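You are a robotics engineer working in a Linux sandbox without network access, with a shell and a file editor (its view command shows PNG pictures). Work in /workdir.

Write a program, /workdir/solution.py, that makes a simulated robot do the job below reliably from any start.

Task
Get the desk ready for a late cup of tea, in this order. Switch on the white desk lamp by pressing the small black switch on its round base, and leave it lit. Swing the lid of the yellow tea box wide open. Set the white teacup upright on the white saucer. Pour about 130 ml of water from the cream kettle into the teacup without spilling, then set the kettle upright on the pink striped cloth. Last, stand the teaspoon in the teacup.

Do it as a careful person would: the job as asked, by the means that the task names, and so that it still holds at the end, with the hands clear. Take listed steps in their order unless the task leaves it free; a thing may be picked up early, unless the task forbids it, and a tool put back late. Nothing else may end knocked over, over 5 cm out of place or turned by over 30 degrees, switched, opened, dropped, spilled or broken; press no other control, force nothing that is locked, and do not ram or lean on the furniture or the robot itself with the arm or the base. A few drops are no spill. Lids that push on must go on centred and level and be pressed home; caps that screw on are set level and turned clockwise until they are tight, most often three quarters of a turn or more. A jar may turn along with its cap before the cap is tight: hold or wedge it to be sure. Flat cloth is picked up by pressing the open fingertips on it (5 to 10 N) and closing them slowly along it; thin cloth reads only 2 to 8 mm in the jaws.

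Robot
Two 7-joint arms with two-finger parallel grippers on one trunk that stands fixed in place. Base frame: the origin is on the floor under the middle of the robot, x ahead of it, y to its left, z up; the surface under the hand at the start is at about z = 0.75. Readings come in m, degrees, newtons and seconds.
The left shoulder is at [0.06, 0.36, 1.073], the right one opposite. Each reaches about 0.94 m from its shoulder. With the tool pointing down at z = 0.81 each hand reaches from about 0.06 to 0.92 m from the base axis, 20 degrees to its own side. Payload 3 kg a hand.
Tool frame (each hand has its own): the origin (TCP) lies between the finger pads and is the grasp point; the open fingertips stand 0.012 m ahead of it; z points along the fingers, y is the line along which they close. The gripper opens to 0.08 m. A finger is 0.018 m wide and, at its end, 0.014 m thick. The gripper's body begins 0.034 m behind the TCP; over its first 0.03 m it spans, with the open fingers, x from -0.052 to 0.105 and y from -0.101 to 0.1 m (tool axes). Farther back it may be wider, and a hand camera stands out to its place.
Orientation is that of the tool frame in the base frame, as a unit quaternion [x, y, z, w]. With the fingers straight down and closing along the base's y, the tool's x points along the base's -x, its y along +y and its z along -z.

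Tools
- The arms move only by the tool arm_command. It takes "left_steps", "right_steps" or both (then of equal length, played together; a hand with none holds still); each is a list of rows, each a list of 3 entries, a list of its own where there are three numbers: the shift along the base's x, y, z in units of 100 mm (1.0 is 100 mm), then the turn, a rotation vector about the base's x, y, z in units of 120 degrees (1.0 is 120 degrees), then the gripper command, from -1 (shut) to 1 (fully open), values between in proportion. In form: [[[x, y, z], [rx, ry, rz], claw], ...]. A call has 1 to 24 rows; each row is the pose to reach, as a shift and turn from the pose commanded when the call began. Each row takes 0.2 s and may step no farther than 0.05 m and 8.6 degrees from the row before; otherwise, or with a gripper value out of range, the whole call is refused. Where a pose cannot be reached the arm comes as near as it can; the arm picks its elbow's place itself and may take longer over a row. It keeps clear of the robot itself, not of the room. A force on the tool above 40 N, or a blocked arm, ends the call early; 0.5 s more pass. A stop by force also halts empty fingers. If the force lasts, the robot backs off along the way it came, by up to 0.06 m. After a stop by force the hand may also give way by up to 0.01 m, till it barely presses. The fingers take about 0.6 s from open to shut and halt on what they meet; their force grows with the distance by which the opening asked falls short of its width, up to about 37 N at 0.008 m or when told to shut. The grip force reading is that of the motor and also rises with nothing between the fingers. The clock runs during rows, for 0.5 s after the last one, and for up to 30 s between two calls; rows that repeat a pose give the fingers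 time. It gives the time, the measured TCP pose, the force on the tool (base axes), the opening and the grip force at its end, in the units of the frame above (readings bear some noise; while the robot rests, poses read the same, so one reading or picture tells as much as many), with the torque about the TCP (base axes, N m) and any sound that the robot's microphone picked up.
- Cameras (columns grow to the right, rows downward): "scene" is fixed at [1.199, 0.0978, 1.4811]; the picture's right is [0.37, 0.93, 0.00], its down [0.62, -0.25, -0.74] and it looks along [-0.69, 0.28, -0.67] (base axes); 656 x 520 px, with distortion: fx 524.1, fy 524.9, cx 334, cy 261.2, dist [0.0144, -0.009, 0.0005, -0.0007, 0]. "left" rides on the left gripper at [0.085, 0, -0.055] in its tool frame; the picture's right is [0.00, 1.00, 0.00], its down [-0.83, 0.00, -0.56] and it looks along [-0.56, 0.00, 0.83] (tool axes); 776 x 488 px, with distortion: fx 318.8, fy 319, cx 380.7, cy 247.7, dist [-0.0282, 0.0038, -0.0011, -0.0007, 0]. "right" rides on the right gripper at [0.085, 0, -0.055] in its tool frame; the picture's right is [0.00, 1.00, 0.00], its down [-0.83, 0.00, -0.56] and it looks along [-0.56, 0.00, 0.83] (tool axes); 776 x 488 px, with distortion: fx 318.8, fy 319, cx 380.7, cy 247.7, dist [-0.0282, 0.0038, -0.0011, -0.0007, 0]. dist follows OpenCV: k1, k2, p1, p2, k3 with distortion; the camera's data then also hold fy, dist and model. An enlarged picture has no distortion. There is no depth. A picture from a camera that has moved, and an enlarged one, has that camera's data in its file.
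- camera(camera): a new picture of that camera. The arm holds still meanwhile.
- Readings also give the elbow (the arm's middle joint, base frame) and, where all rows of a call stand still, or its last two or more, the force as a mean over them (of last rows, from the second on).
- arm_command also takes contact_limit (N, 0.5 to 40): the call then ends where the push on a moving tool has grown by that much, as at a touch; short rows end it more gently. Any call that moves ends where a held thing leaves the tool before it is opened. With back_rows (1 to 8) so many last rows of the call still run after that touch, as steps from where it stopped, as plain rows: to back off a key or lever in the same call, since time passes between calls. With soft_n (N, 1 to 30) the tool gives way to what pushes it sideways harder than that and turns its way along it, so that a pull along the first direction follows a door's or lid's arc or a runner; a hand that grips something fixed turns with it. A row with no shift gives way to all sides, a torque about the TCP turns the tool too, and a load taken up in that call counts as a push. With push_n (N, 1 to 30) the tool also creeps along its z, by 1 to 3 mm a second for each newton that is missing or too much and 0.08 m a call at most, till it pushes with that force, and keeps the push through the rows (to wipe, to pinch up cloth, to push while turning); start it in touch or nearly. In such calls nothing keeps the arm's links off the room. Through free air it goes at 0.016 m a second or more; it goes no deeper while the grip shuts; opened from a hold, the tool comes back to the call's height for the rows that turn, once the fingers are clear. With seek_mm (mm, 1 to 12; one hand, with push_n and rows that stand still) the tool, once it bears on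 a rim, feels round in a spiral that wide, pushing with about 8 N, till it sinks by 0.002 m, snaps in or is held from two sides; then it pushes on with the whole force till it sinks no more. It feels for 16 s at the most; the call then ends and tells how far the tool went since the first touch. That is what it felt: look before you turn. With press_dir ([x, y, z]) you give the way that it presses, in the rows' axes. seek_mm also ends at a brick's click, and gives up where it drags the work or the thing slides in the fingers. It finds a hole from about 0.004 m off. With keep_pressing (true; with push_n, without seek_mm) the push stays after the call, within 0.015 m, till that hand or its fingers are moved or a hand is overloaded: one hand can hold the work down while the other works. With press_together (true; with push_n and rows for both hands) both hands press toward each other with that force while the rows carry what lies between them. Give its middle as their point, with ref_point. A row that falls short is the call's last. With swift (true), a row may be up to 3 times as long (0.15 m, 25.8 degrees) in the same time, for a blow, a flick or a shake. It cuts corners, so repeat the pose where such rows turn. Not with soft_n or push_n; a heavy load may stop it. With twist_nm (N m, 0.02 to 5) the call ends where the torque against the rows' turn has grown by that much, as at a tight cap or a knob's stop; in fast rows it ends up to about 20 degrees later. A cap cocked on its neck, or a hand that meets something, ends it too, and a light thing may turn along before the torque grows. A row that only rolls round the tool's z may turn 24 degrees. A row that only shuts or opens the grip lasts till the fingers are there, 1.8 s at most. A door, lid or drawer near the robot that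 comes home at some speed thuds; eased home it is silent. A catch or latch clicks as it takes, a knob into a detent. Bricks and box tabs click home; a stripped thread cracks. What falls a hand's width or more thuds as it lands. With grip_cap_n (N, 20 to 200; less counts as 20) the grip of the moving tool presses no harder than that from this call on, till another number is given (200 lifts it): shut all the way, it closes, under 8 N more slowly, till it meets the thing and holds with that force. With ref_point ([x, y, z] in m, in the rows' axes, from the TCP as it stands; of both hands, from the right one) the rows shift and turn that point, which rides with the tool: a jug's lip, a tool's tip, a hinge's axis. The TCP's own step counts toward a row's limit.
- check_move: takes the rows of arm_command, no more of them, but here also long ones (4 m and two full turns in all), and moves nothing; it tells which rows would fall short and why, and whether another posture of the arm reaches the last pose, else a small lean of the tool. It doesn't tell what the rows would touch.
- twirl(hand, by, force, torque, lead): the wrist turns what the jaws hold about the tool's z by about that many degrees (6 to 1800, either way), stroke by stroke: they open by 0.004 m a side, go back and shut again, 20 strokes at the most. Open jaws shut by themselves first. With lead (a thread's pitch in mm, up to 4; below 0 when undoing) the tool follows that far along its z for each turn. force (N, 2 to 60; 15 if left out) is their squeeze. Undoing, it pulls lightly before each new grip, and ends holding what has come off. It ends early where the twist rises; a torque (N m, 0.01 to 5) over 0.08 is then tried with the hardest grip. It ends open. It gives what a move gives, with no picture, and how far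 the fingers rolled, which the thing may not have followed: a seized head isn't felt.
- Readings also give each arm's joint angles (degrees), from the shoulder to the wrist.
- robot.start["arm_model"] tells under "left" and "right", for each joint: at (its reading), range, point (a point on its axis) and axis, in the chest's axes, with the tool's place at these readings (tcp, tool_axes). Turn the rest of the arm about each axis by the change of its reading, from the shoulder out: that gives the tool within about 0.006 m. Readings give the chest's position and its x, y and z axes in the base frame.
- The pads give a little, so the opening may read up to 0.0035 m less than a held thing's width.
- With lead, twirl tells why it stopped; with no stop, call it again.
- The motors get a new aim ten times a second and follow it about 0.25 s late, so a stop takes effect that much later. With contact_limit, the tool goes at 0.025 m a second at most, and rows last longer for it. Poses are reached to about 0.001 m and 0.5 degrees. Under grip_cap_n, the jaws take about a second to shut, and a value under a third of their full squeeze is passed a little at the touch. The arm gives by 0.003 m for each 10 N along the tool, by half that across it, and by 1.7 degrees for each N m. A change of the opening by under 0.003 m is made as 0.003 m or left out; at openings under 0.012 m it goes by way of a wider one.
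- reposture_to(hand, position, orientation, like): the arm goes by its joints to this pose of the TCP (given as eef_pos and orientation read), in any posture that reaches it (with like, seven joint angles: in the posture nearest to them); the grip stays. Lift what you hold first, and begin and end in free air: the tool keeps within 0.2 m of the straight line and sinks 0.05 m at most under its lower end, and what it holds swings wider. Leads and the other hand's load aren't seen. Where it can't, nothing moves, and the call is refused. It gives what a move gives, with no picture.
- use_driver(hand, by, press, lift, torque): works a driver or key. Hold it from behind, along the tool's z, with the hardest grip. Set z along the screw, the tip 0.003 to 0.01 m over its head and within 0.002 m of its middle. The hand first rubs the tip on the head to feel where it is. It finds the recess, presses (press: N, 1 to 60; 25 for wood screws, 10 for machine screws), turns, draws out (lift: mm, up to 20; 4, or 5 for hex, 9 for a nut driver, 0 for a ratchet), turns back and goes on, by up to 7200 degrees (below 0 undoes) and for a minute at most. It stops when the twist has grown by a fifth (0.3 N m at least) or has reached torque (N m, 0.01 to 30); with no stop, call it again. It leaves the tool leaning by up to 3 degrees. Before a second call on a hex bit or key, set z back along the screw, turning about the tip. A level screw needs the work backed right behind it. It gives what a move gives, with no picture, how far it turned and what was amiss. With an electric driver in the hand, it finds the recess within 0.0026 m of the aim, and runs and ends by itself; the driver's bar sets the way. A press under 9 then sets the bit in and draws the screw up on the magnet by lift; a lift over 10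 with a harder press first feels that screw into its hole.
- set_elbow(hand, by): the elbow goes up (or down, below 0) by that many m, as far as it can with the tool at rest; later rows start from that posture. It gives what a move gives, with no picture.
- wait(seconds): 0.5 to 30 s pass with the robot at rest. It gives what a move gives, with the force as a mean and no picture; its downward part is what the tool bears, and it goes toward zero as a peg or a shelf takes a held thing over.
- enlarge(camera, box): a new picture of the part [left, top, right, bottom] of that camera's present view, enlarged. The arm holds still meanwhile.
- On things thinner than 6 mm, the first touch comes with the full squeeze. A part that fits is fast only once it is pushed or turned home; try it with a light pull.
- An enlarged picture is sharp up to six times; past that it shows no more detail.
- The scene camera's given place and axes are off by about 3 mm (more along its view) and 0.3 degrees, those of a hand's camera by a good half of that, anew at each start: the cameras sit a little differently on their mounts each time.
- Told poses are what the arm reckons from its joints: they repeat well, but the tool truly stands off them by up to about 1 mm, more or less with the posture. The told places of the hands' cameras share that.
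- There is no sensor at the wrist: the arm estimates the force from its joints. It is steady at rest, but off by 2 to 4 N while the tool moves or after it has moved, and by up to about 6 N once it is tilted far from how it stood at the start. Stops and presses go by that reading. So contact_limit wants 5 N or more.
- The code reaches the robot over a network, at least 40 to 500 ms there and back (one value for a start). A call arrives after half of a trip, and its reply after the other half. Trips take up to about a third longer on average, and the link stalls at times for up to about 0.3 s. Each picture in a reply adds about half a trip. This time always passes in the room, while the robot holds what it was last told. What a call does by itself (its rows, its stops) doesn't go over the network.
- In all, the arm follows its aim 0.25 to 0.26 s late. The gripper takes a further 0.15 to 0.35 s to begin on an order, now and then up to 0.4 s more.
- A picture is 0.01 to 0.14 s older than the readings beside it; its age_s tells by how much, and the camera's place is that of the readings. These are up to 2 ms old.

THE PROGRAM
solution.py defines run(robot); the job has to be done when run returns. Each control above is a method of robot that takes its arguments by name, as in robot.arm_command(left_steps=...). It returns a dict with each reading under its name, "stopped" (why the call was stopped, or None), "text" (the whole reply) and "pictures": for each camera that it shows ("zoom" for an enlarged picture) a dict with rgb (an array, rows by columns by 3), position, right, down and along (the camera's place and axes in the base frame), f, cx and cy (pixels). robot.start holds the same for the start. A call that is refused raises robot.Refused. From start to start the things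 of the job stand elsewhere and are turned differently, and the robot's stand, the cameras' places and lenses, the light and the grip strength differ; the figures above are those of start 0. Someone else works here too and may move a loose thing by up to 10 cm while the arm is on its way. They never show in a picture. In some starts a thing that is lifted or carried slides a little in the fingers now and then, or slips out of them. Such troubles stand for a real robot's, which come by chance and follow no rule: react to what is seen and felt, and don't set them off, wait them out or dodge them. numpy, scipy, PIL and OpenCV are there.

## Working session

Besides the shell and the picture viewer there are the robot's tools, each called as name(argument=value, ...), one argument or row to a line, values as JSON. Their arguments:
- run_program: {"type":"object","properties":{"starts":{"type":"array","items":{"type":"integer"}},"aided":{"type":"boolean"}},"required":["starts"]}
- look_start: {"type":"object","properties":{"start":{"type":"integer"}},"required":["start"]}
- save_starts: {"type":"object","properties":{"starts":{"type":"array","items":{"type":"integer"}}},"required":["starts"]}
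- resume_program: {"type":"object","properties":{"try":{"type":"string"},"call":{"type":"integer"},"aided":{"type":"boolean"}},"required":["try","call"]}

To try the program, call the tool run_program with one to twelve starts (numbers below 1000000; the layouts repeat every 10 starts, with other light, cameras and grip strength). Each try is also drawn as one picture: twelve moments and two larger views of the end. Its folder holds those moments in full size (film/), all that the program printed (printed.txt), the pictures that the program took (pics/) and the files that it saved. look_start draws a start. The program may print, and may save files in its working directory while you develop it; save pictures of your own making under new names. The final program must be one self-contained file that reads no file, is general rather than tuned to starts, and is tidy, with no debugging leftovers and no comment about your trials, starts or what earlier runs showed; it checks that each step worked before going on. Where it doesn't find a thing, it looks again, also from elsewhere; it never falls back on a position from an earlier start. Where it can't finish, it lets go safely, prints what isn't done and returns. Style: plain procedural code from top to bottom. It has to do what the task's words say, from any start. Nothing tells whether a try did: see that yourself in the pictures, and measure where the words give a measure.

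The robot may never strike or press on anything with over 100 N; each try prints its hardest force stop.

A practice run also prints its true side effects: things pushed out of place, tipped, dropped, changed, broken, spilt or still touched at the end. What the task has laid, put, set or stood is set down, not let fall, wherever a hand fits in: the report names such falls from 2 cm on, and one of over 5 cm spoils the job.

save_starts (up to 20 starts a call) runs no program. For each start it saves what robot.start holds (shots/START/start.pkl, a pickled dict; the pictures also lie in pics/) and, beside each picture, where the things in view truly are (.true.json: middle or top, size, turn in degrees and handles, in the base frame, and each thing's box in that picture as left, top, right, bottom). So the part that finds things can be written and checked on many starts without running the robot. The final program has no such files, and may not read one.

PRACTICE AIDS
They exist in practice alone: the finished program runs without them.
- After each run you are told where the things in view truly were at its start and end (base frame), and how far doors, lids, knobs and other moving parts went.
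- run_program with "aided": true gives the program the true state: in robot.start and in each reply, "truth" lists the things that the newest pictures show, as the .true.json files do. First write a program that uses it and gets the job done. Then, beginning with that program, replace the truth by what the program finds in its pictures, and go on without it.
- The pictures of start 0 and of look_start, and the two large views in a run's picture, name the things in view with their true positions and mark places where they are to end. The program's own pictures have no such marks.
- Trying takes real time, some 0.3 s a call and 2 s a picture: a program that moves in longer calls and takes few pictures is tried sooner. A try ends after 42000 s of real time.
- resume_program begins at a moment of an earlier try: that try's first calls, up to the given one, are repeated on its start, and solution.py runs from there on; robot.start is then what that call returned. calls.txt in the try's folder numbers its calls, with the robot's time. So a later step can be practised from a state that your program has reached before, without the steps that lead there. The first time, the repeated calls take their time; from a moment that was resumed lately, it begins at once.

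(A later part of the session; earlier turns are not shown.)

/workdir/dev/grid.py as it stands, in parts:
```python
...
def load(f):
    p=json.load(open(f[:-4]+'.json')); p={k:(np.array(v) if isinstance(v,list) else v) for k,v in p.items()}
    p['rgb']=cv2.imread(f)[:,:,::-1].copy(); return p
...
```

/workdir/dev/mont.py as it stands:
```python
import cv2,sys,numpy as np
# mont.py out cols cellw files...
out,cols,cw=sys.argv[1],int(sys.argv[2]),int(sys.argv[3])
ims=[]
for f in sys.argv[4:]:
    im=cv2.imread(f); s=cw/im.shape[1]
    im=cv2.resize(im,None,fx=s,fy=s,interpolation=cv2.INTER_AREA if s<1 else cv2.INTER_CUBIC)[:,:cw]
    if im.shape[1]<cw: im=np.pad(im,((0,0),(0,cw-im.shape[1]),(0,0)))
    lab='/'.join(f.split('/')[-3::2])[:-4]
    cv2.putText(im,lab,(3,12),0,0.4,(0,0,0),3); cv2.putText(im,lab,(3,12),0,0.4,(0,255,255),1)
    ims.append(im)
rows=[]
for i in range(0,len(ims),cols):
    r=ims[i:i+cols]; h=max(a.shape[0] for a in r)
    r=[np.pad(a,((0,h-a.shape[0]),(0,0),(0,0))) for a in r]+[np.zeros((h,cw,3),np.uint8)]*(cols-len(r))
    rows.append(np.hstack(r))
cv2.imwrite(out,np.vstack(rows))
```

```bash
cd /workdir && ls runs/029_start28 runs/029_start28/film && cat runs/029_start28/log.txt | head -40; cat runs/029_start28/printed.txt | head -20; head -50 runs/029_start28/calls.txt
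```

```text
runs/029_start28:
calls.txt
dump.pkl
film
film.png
log.txt
pics
printed.txt
solution.py

runs/029_start28/film:
00_0s.png
01_19s.png
02_27s.png
03_43s.png
04_49s.png
05_66s.png
06_90s.png
07_101s.png
08_114s.png
09_136s.png
10_144s.png
11_149s.png
[9.8 s, 10 real] switch_on_lamp
[9.8 s, 26 real]   plan get at the lamp right ease 0.92 cost 0.56 nudge 0
[26.2 s, 39 real] lit? {'centre': [0.893, -0.117, 0.772], 'now': -0.0}
[33.7 s, 44 real]       ['heard: click', 'stopped in row 16 (right hand): the force on the tool changed by as mu'] F [-2.1  0.3  3.6] off [ 0.2  0.6 17.7]
[36.1 s, 47 real] lit? {'centre': [0.893, -0.117, 0.772], 'now': -0.0}
[42.8 s, 53 real] lit? {'centre': [0.893, -0.117, 0.772], 'now': -0.0}
[42.8 s, 56 real]    after {'centre': [0.338, -0.106, 0.848], 'yaw': 80.0, 'tilt': 0, 'foot_top_z': [0.75, 0.946]} {'centre': [0.516, -0.038, 0.781], 'yaw': 2.0, 'tilt': 0, 'foot_top_z': [0.75, 0.812]}
[42.8 s, 56 real] open_tea_box
[42.8 s, 57 real]   plan get at the box right ease 0.47 cost 0.64 nudge 0
[73.4 s, 87 real] lid {'centre': [0.701, -0.069, 0.83], 'now': 106.3} {'centre': [0.663, -0.069, 0.774], 'yaw': -90.0, 'tilt': 0, 'foot_top_z': [0.75, 0.799]}
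[78.3 s, 94 real]    after {'centre': [0.338, -0.106, 0.848], 'yaw': 80.0, 'tilt': 0, 'foot_top_z': [0.75, 0.946]} {'centre': [0.516, -0.038, 0.781], 'yaw': 2.0, 'tilt': 0, 'foot_top_z': [0.75, 0.812]}
[78.3 s, 94 real] set_cup_on_saucer
[78.3 s, 108 real]   plan get at the cup right ease 1.00 cost 0.28 nudge 0
[105.1 s, 130 real] load cup w 0.0048 F [-0.2 -0.3 -1. ] T [ 0.14 -0.03 -0.11] believed [ 0.517 -0.038  0.796] yaw 2 tilt 0 {'centre': [0.516, -0.039, 0.796], 'yaw': 2.0, 'tilt': 0, 'foot_top_z': [0.765, 0.827]}
[105.1 s, 133 real]   plan carry the cup to the saucer right ease 1.00 cost 0.19 nudge 0
[112.1 s, 141 real] load cup w 0.0042 F [-0.5  1.3  0.2] T [ 0.05  0.22 -0.17] believed [ 0.582 -0.239  0.815] yaw 2 tilt 0 {'centre': [0.567, -0.24, 0.801], 'yaw': -8.0, 'tilt': 23, 'foot_top_z': [0.749, 0.853]}
[112.1 s, 144 real] load cup w 0.0042 F [-0.5  1.3  0.2] T [ 0.05  0.22 -0.17] believed [ 0.582 -0.239  0.815] yaw 2 tilt 0 {'centre': [0.567, -0.24, 0.801], 'yaw': -8.0, 'tilt': 23, 'foot_top_z': [0.749, 0.853]}
[112.1 s, 146 real]   plan carry the cup to the saucer right ease 1.00 cost 0.18 nudge 0
[118.0 s, 152 real] load cup w 0.0042 F [-0.1 -0.1 -0.1] T [ 0.02 -0.06 -0.05] believed [ 0.624 -0.303  0.815] yaw 2 tilt 0 {'centre': [0.609, -0.305, 0.801], 'yaw': -7.0, 'tilt': 23, 'foot_top_z': [0.75, 0.853]}
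[118.0 s, 155 real] load cup w 0.0042 F [-0.1 -0.1 -0.1] T [ 0.02 -0.06 -0.05] believed [ 0.624 -0.303  0.815] yaw 2 tilt 0 {'centre': [0.609, -0.305, 0.801], 'yaw': -7.0, 'tilt': 23, 'foot_top_z': [0.75, 0.853]}
[118.0 s, 157 real]   plan carry the cup to the saucer right ease 1.00 cost 0.18 nudge 0
[123.8 s, 162 real] load cup w 0.0042 F [ 0.6  1.3 -0.3] T [-0.09  0.1  -0.05] believed [ 0.633 -0.385  0.814] yaw 2 tilt 0 {'centre': [0.618, -0.386, 0.8], 'yaw': -7.0, 'tilt': 22, 'foot_top_z': [0.749, 0.852]}
[129.7 s, 169 real]       ['stopped in row 9 (right hand): the force on the tool changed by as muc'] F [ 0.1 -1.2  4.9] off [ 3.2  1.  15.8]
[141.8 s, 182 real] FAILED the cup does not stand in the middle of the saucer
[143.6 s, 187 real]    after {'centre': [0.338, -0.106, 0.848], 'yaw': 80.0, 'tilt': 0, 'foot_top_z': [0.75, 0.946]} {'centre': [0.617, -0.388, 0.788], 'yaw': -11.0, 'tilt': 33, 'foot_top_z': [0.727, 0.848]}
[143.6 s, 187 real] set_cup_on_saucer
[143.6 s, 187 real] FAILED no way to get at the cup
[143.6 s, 191 real]    after {'centre': [0.338, -0.106, 0.848], 'yaw': 80.0, 'tilt': 0, 'foot_top_z': [0.75, 0.946]} {'centre': [0.617, -0.388, 0.788], 'yaw': -11.0, 'tilt': 33, 'foot_top_z': [0.727, 0.848]}
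[143.6 s, 191 real] set_cup_on_saucer
[143.6 s, 191 real] FAILED no way to get at the cup
[143.6 s, 194 real]    after {'centre': [0.338, -0.106, 0.848], 'yaw': 80.0, 'tilt': 0, 'foot_top_z': [0.75, 0.946]} {'centre': [0.617, -0.388, 0.788], 'yaw': -11.0, 'tilt': 33, 'foot_top_z': [0.727, 0.848]}
FAILED set_cup_on_saucer the cup does not stand in the middle of the saucer
FAILED set_cup_on_saucer no way to get at the cup
FAILED set_cup_on_saucer no way to get at the cup
poured 0 real 194.24229288101196
1 2.5 s reposture_to
2 5.3 s reposture_to
3 7.6 s reposture_to
4 9.8 s reposture_to
5 10.2 s camera
6 10.7 s camera
7 11.3 s camera
8 19.4 s arm_command
9 22.8 s reposture_to
10 26.2 s reposture_to
11 26.6 s camera
12 27.1 s camera
13 29.7 s arm_command
14 33.7 s arm_command
15 36.1 s arm_command
16 36.5 s camera
17 40.0 s reposture_to
18 42.8 s reposture_to
19 43.2 s camera
20 43.7 s camera
21 44.2 s camera
22 44.8 s camera
23 49.1 s arm_command
24 51.3 s reposture_to
25 53.6 s reposture_to
26 53.9 s camera
27 58.0 s arm_command
28 60.3 s arm_command
29 65.9 s arm_command
30 70.8 s arm_command
31 73.4 s arm_command
32 73.8 s camera
33 76.2 s reposture_to
34 78.3 s reposture_to
35 78.7 s camera
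36 79.2 s camera
37 79.7 s camera
38 90.2 s arm_command
39 92.5 s reposture_to
40 95.4 s reposture_to
41 95.8 s camera
42 98.4 s arm_command
43 98.8 s camera
44 101.2 s arm_command
45 103.2 s arm_command
46 105.1 s arm_command
47 105.5 s camera
48 106.0 s camera
49 106.5 s camera
50 112.1 s arm_command
```

```bash
cd /workdir && python3 dev/mont.py view/a.png 3 640 runs/029_start28/pics/047* runs/029_start28/pics/048*png runs/029_start28/pics/049*png runs/029_start28/pics/051*png runs/029_start28/pics/052*png runs/029_start28/pics/053*png 2>&1 | tail -3; ls runs/029_start28/pics | sed -n 30,70p | tr '\n' ' '
```

```text
    im=cv2.imread(f); s=cw/im.shape[1]
                           ^^^^^^^^
AttributeError: 'NoneType' object has no attribute 'shape'
041_right.png 044_scene.json 044_scene.png 045_left.json 045_left.png 046_right.json 046_right.png 052_right.json 052_right.png 054_right.json 054_right.png 059_right.json 059_right.png 060_scene.json 060_scene.png 061_right.json 061_right.png 064_right.json 064_right.png 065_right.json 065_right.png 066_right.json 066_right.png 067_scene.json 067_scene.png 068_right.json 068_right.png 070_right.json 070_right.png 071_right.json 071_right.png 072_right.json 072_right.png 073_scene.json 073_scene.png 074_right.json 074_right.png 076_right.json 076_right.png 077_right.json 077_right.png 
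```

```bash
cd /workdir && R=runs/029_start28/pics; python3 dev/mont.py view/a.png 3 600 $R/054_right.png $R/059_right.png $R/060_scene.png $R/064_right.png $R/065_right.png $R/067_scene.png
```

```text
(no output)
```

View /workdir/view/a.png

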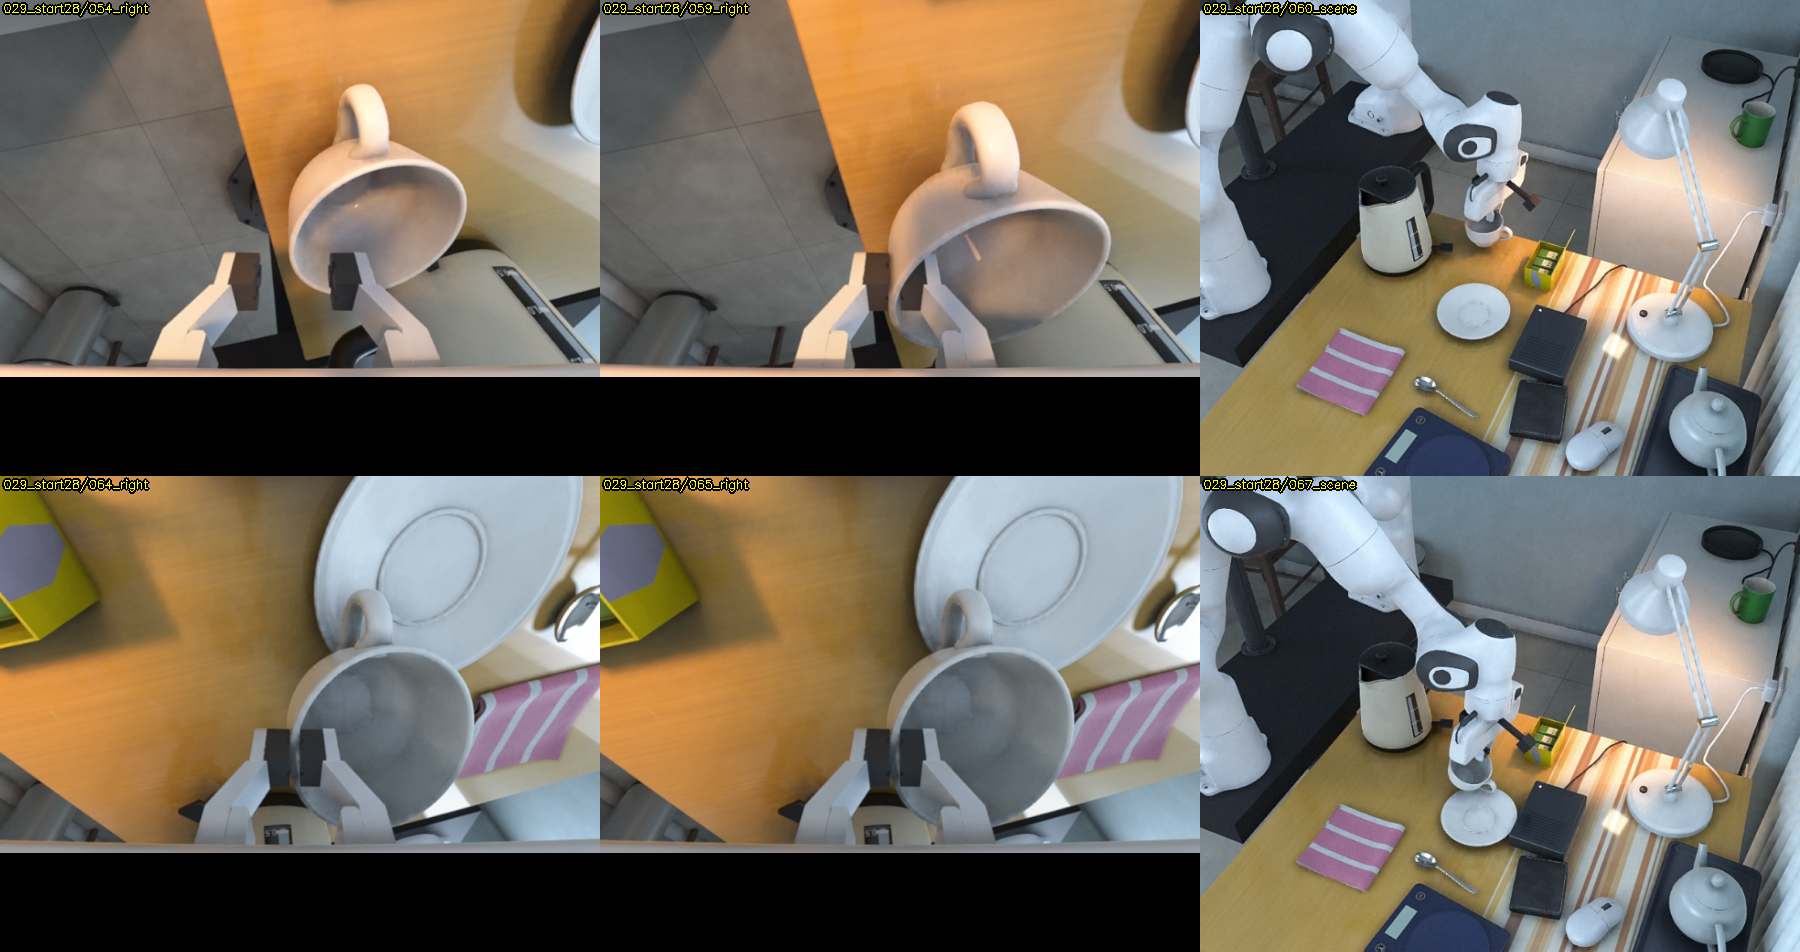

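```bash
cd /workdir
for s in 20 21 22 23 24 25 26 27 28 29; do echo "== $s"; grep -h "load " runs/029_start$s/log.txt | python3 -c "
import sys,re,numpy as np
last=None
for l in sys.stdin:
    m=re.search(r'\[(\d+)\.\d s.*load (\w+) w ([\d.]+).*believed \[(.*?)\] yaw (\S+) tilt (\S+) \{.centre.: \[(.*?)\], .yaw.: (\S+), .tilt.: (\d+)',l)
    if not m: continue
    b=np.array(m[4].split(),float); t=np.array(m[7].split(','),float)
    s='%s w%.1f d%s yaw%+.0f tilt%+.0f'%(m[2][0],1000*float(m[3]),(1000*(t-b)).round().astype(int).tolist(),(float(m[8])-float(m[5])+180)%360-180,float(m[9])-float(m[6]))
    if s!=last: print(s.replace(', ',','),end=' | ')
    last=s
print()"; done
```

```text
== 20
c w4.8 d[2,1,0] yaw-2 tilt+0 | c w4.8 d[1,2,0] yaw-2 tilt+0 | k w23.5 d[2,8,-1] yaw+3 tilt-2 | k w22.8 d[-1,-8,-4] yaw+1 tilt+1 | k w22.8 d[1,-4,-3] yaw+4 tilt+0 | k w22.8 d[0,-4,-4] yaw+4 tilt-1 | s w1.7 d[-3,4,4] yaw+9 tilt+92 | s w1.7 d[2,6,3] yaw+15 tilt+41 | 
== 21
c w4.8 d[1,0,0] yaw+0 tilt+0 | c w4.8 d[0,0,-1] yaw+0 tilt+0 | k w22.8 d[0,2,1] yaw+1 tilt+0 | k w22.8 d[1,1,1] yaw+4 tilt-1 | k w22.8 d[1,2,1] yaw+4 tilt-1 | s w1.7 d[2,2,4] yaw+10 tilt+92 | s w1.7 d[5,0,2] yaw+16 tilt+41 | 
== 22
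c w4.5 d[0,-1,0] yaw-2 tilt+0 | k w22.7 d[2,2,1] yaw-3 tilt+0 | k w22.9 d[1,-5,2] yaw-4 tilt+1 | k w22.9 d[5,-4,3] yaw-11 tilt-2 | s w1.9 d[-2,1,6] yaw+10 tilt+91 | s w1.9 d[0,5,2] yaw+15 tilt+41 | 
== 23
c w4.9 d[0,-1,0] yaw+3 tilt+0 | c w4.9 d[0,-2,0] yaw+2 tilt+0 | k w22.7 d[2,-2,0] yaw+3 tilt+0 | k w22.7 d[0,3,1] yaw+3 tilt+0 | k w22.7 d[1,2,1] yaw+4 tilt-1 | k w23.0 d[-6,4,-5] yaw+1 tilt+1 | s w2.2 d[3,2,3] yaw-10 tilt+86 | s w1.6 d[2,2,10] yaw-10 tilt+86 | s w1.6 d[-2,9,4] yaw-14 tilt+37 | 
== 24
c w4.1 d[2,0,0] yaw-1 tilt+0 | c w4.1 d[0,1,0] yaw-1 tilt+0 | k w22.8 d[1,1,1] yaw+2 tilt+0 | k w22.8 d[-1,0,1] yaw+2 tilt-1 | k w22.8 d[-1,0,1] yaw+2 tilt+0 | k w22.8 d[-1,1,1] yaw+2 tilt-1 | s w1.6 d[5,2,3] yaw+10 tilt+92 | s w1.6 d[6,0,-1] yaw+16 tilt+42 | 
== 25
c w3.1 d[0,1,0] yaw+0 tilt+0 | c w3.1 d[1,1,0] yaw+0 tilt+0 | k w22.9 d[0,2,0] yaw-2 tilt+0 | k w22.9 d[0,-2,1] yaw-2 tilt+0 | k w22.9 d[7,-4,2] yaw-13 tilt-3 | k w22.9 d[0,-8,2] yaw-14 tilt-3 | s w6.8 d[0,1,0] yaw-1 tilt+0 | s w6.8 d[-1,1,0] yaw-1 tilt+0 | 
== 26
c w4.8 d[1,0,-1] yaw+0 tilt+0 | c w4.8 d[1,1,0] yaw+0 tilt+0 | k w22.8 d[1,2,1] yaw-3 tilt+0 | k w22.9 d[1,-2,2] yaw-3 tilt+0 | k w22.9 d[4,-1,2] yaw-9 tilt-2 | k w22.9 d[5,-1,2] yaw-9 tilt-2 | s w6.6 d[0,1,0] yaw+0 tilt+1 | s w6.6 d[-1,0,0] yaw+0 tilt+0 | 
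== 27
c w4.1 d[1,1,1] yaw+2 tilt+0 | k w22.9 d[-1,2,1] yaw+2 tilt-1 | k w22.9 d[-1,1,1] yaw+2 tilt-1 | k w22.9 d[-1,1,1] yaw+2 tilt+0 | k w22.9 d[-3,2,-1] yaw+2 tilt+0 | s w1.7 d[-2,-2,4] yaw+10 tilt+94 | s w1.7 d[-4,-2,2] yaw+17 tilt+42 | 
== 28
c w4.8 d[-1,-1,0] yaw+0 tilt+0 | c w4.2 d[-15,-1,-14] yaw-10 tilt+23 | c w4.2 d[-15,-2,-14] yaw-9 tilt+23 | c w4.2 d[-15,-1,-14] yaw-9 tilt+22 | 
== 29
c w4.8 d[0,1,0] yaw-1 tilt+0 | c w4.8 d[0,1,-1] yaw-1 tilt+0 | k w22.6 d[2,2,2] yaw-2 tilt-1 | k w22.6 d[0,-2,1] yaw-2 tilt+0 | k w22.6 d[0,-2,1] yaw-2 tilt-1 | k w22.6 d[0,-2,2] yaw-3 tilt-1 | s w1.9 d[1,3,3] yaw+10 tilt+92 | s w5.9 d[1,-1,3] yaw-2 tilt+13 | s w5.9 d[1,1,2] yaw-5 tilt+2 | 
```

```bash
cd /workdir && cat > /tmp/v.py <<'E'
import sys,pickle,glob,os
def run_pics(run):
    D=pickle.load(open(f'/workdir/runs/{run}/dump.pkl','rb')); P=[p for p in sorted(glob.glob(f'/workdir/runs/{run}/pics/*.png')) if 'zoom' not in p and '/000_' not in p]
    return list(zip(D,P))
fs=[]
for r in sys.argv[1:]:
    fs+=[p for d,p in run_pics(r)[:3]]
os.system('python3 dev/mont.py view/a.png 3 640 '+' '.join(fs))
E
python3 /tmp/v.py 029_start20 029_start21 029_start25; cat dev/grid.py dev/mont.py
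```

```text
import cv2,json,numpy as np
def load(f):
    p=json.load(open(f[:-4]+'.json')); p={k:(np.array(v) if isinstance(v,list) else v) for k,v in p.items()}
    p['rgb']=cv2.imread(f)[:,:,::-1].copy(); return p
def project(pic,P):
    d=np.asarray(P,float)-pic['position']
    x=d@pic['right']/(d@pic['along']); y=d@pic['down']/(d@pic['along'])
    if pic.get('dist') is not None:
        k1,k2,p1,p2,k3=pic['dist']; r2=x*x+y*y; s=1+k1*r2+k2*r2*r2+k3*r2**3
        x,y=x*s+2*p1*x*y+p2*(r2+2*x*x), y*s+p1*(r2+2*y*y)+2*p2*x*y
    return np.stack([pic['cx']+pic['f']*x,pic['cy']+pic.get('fy',pic['f'])*y],-1)
def rect(pic,o,u,v,ur,vr,res,step):
    us=np.arange(ur[0],ur[1],res); vs=np.arange(vr[1],vr[0],-res)
    P=np.asarray(o)+us[None,:,None]*np.asarray(u,float)+vs[:,None,None]*np.asarray(v,float)
    q=project(pic,P).astype(np.float32)
    im=cv2.remap(pic['rgb'][:,:,::-1].copy(),q[...,0],q[...,1],cv2.INTER_LINEAR)
    ov=im.copy()
    for a in np.arange(np.ceil(ur[0]/step)*step,ur[1],step):
        x=int(round((a-ur[0])/res)); cv2.line(ov,(x,0),(x,len(vs)),(0,0,255),1); cv2.putText(im,'%d'%round(a*1000),(x+2,len(vs)-4),0,0.35,(0,255,255),1); cv2.putText(ov,'%d'%round(a*1000),(x+2,len(vs)-4),0,0.35,(0,255,255),1)
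    for a in np.arange(np.ceil(vr[0]/step)*step,vr[1],step):
        y=int(round((vr[1]-a)/res)); cv2.line(ov,(0,y),(len(us),y),(0,0,255),1); cv2.putText(im,'%d'%round(a*1000),(2,y-2),0,0.35,(0,255,255),1); cv2.putText(ov,'%d'%round(a*1000),(2,y-2),0,0.35,(0,255,255),1)
    return cv2.addWeighted(im,0.65,ov,0.35,0)
import cv2,sys,numpy as np
# mont.py out cols cellw files...
out,cols,cw=sys.argv[1],int(sys.argv[2]),int(sys.argv[3])
ims=[]
for f in sys.argv[4:]:
    im=cv2.imread(f); s=cw/im.shape[1]
    im=cv2.resize(im,None,fx=s,fy=s,interpolation=cv2.INTER_AREA if s<1 else cv2.INTER_CUBIC)[:,:cw]
    if im.shape[1]<cw: im=np.pad(im,((0,0),(0,cw-im.shape[1]),(0,0)))
    lab='/'.join(f.split('/')[-3::2])[:-4]
    cv2.putText(im,lab,(3,12),0,0.4,(0,0,0),3); cv2.putText(im,lab,(3,12),0,0.4,(0,255,255),1)
    ims.append(im)
rows=[]
for i in range(0,len(ims),cols):
    r=ims[i:i+cols]; h=max(a.shape[0] for a in r)
    r=[np.pad(a,((0,h-a.shape[0]),(0,0),(0,0))) for a in r]+[np.zeros((h,cw,3),np.uint8)]*(cols-len(r))
    rows.append(np.hstack(r))
cv2.imwrite(out,np.vstack(rows))
```

View /workdir/view/a.png

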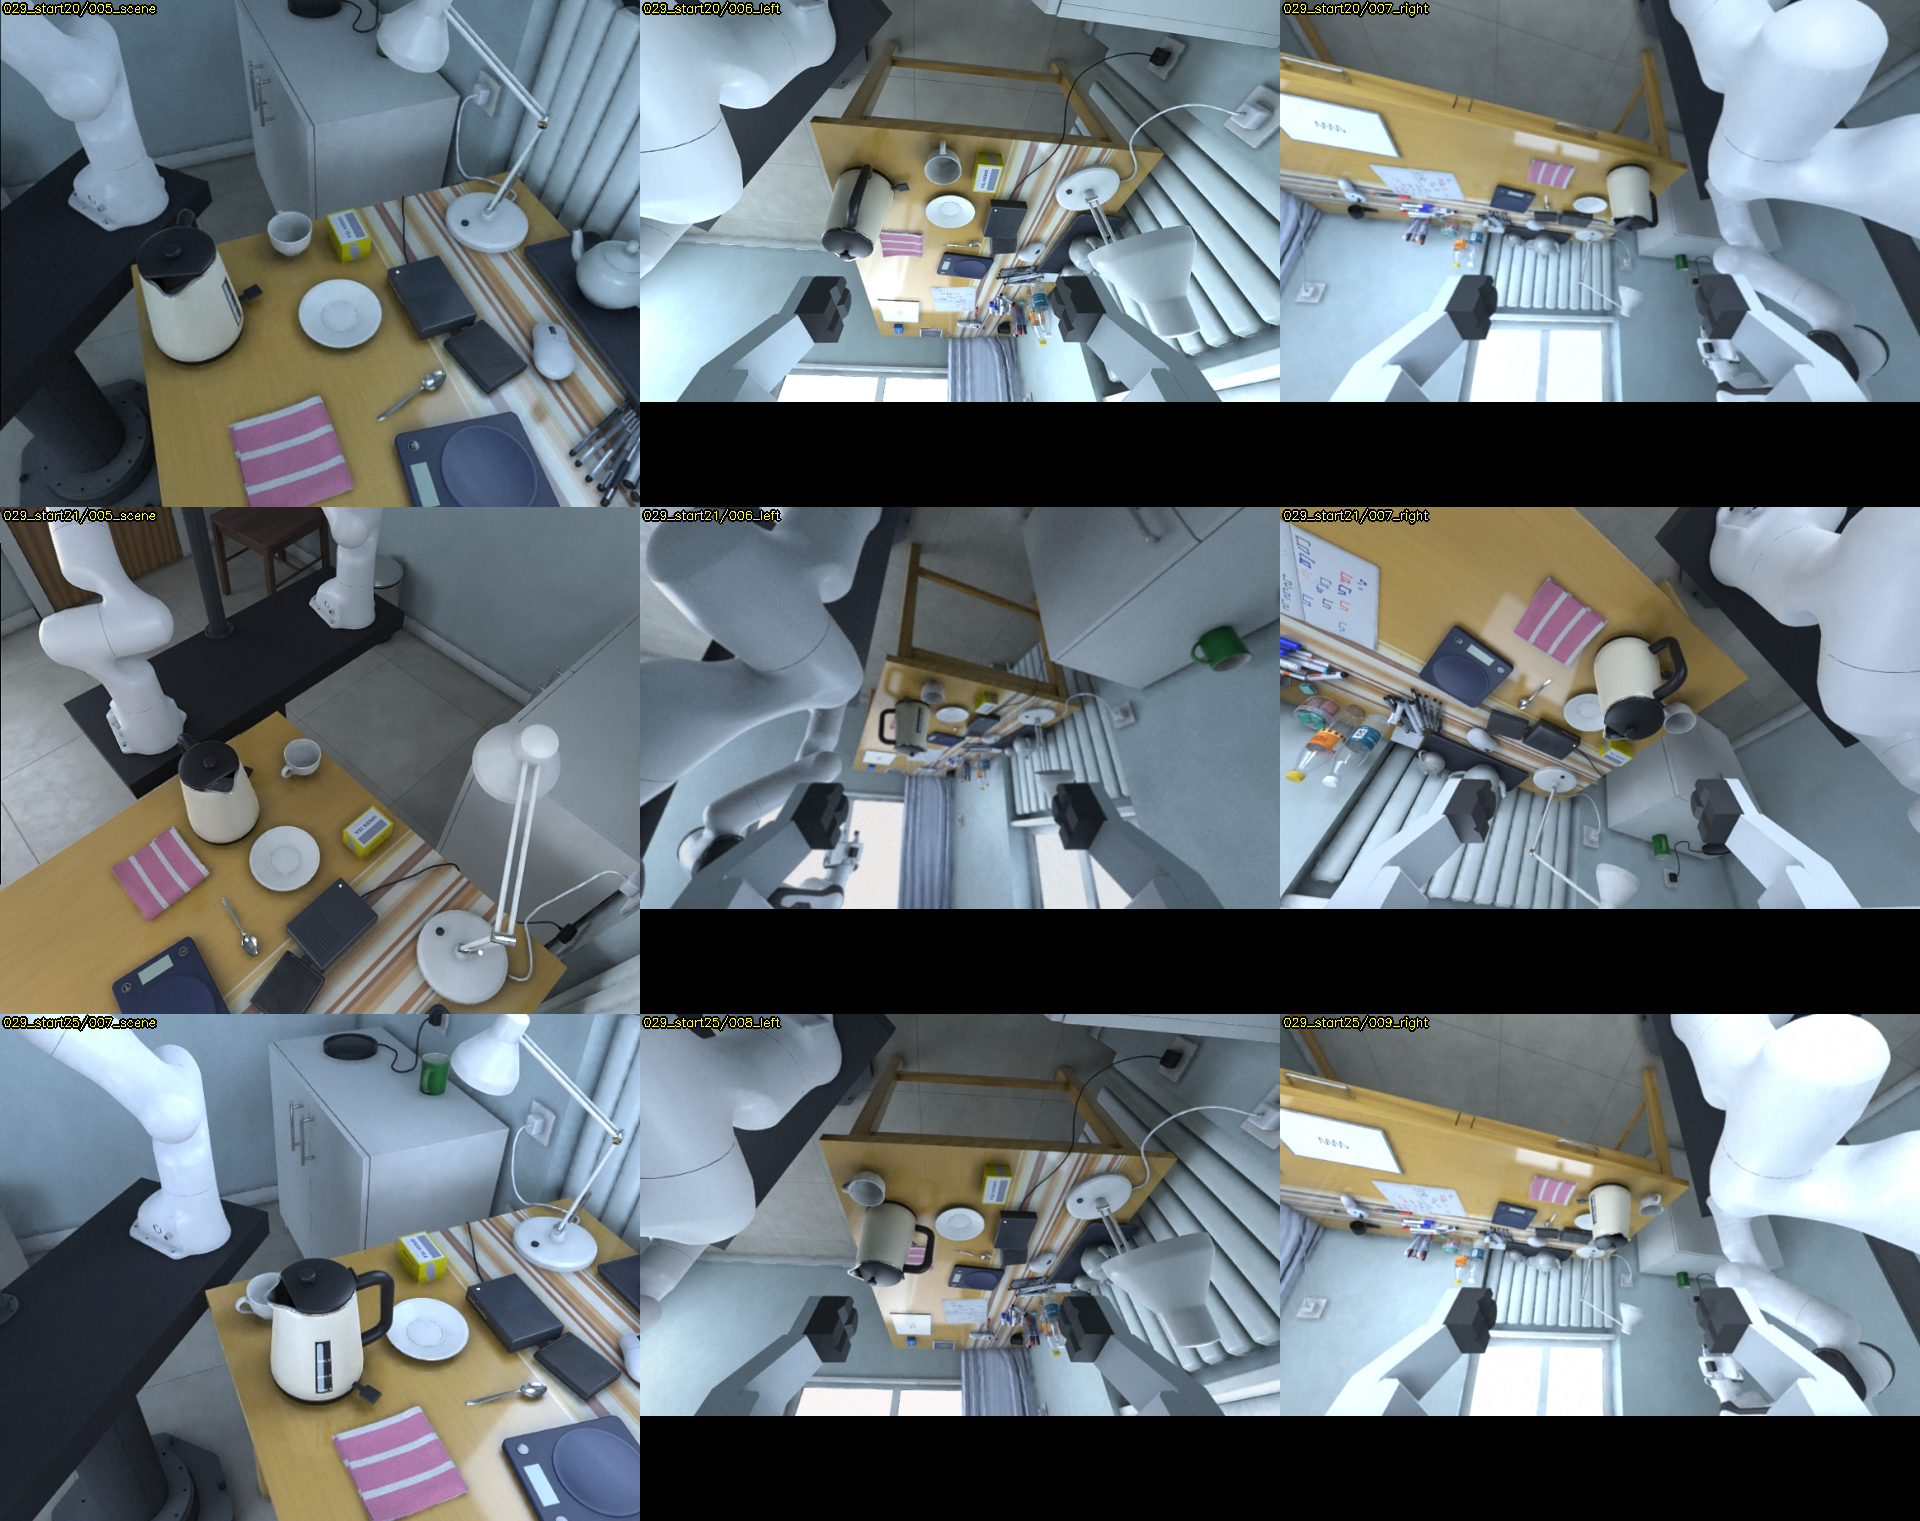

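```bash
cd /workdir && cat > /tmp/v.py <<'E'
import sys,pickle,glob,os
def run_pics(run):
    D=pickle.load(open(f'/workdir/runs/{run}/dump.pkl','rb')); P=[p for p in sorted(glob.glob(f'/workdir/runs/{run}/pics/*.png')) if 'zoom' not in p and '/000_' not in p]
    return list(zip(D,P))
fs=[]
tags=sys.argv[1].split(',')
for r in sys.argv[2:]:
    L=run_pics(r)
    for t in tags:
        t,k=t.split(':'); c=[p for d,p in L if d['tag']==t]
        fs.append(c[min(int(k),len(c)-1)])
os.system('python3 dev/mont.py view/a.png %d %d '%(len(tags),1950//len(tags))+' '.join(fs))
E
python3 /tmp/v.py "close kettle:-3,close kettle:-2,load kettle:1,close spoon:-1,load spoon:-1" 029_start20 029_start21 029_start22 029_start24 029_start25 029_start27
```

```text
(no output)
```

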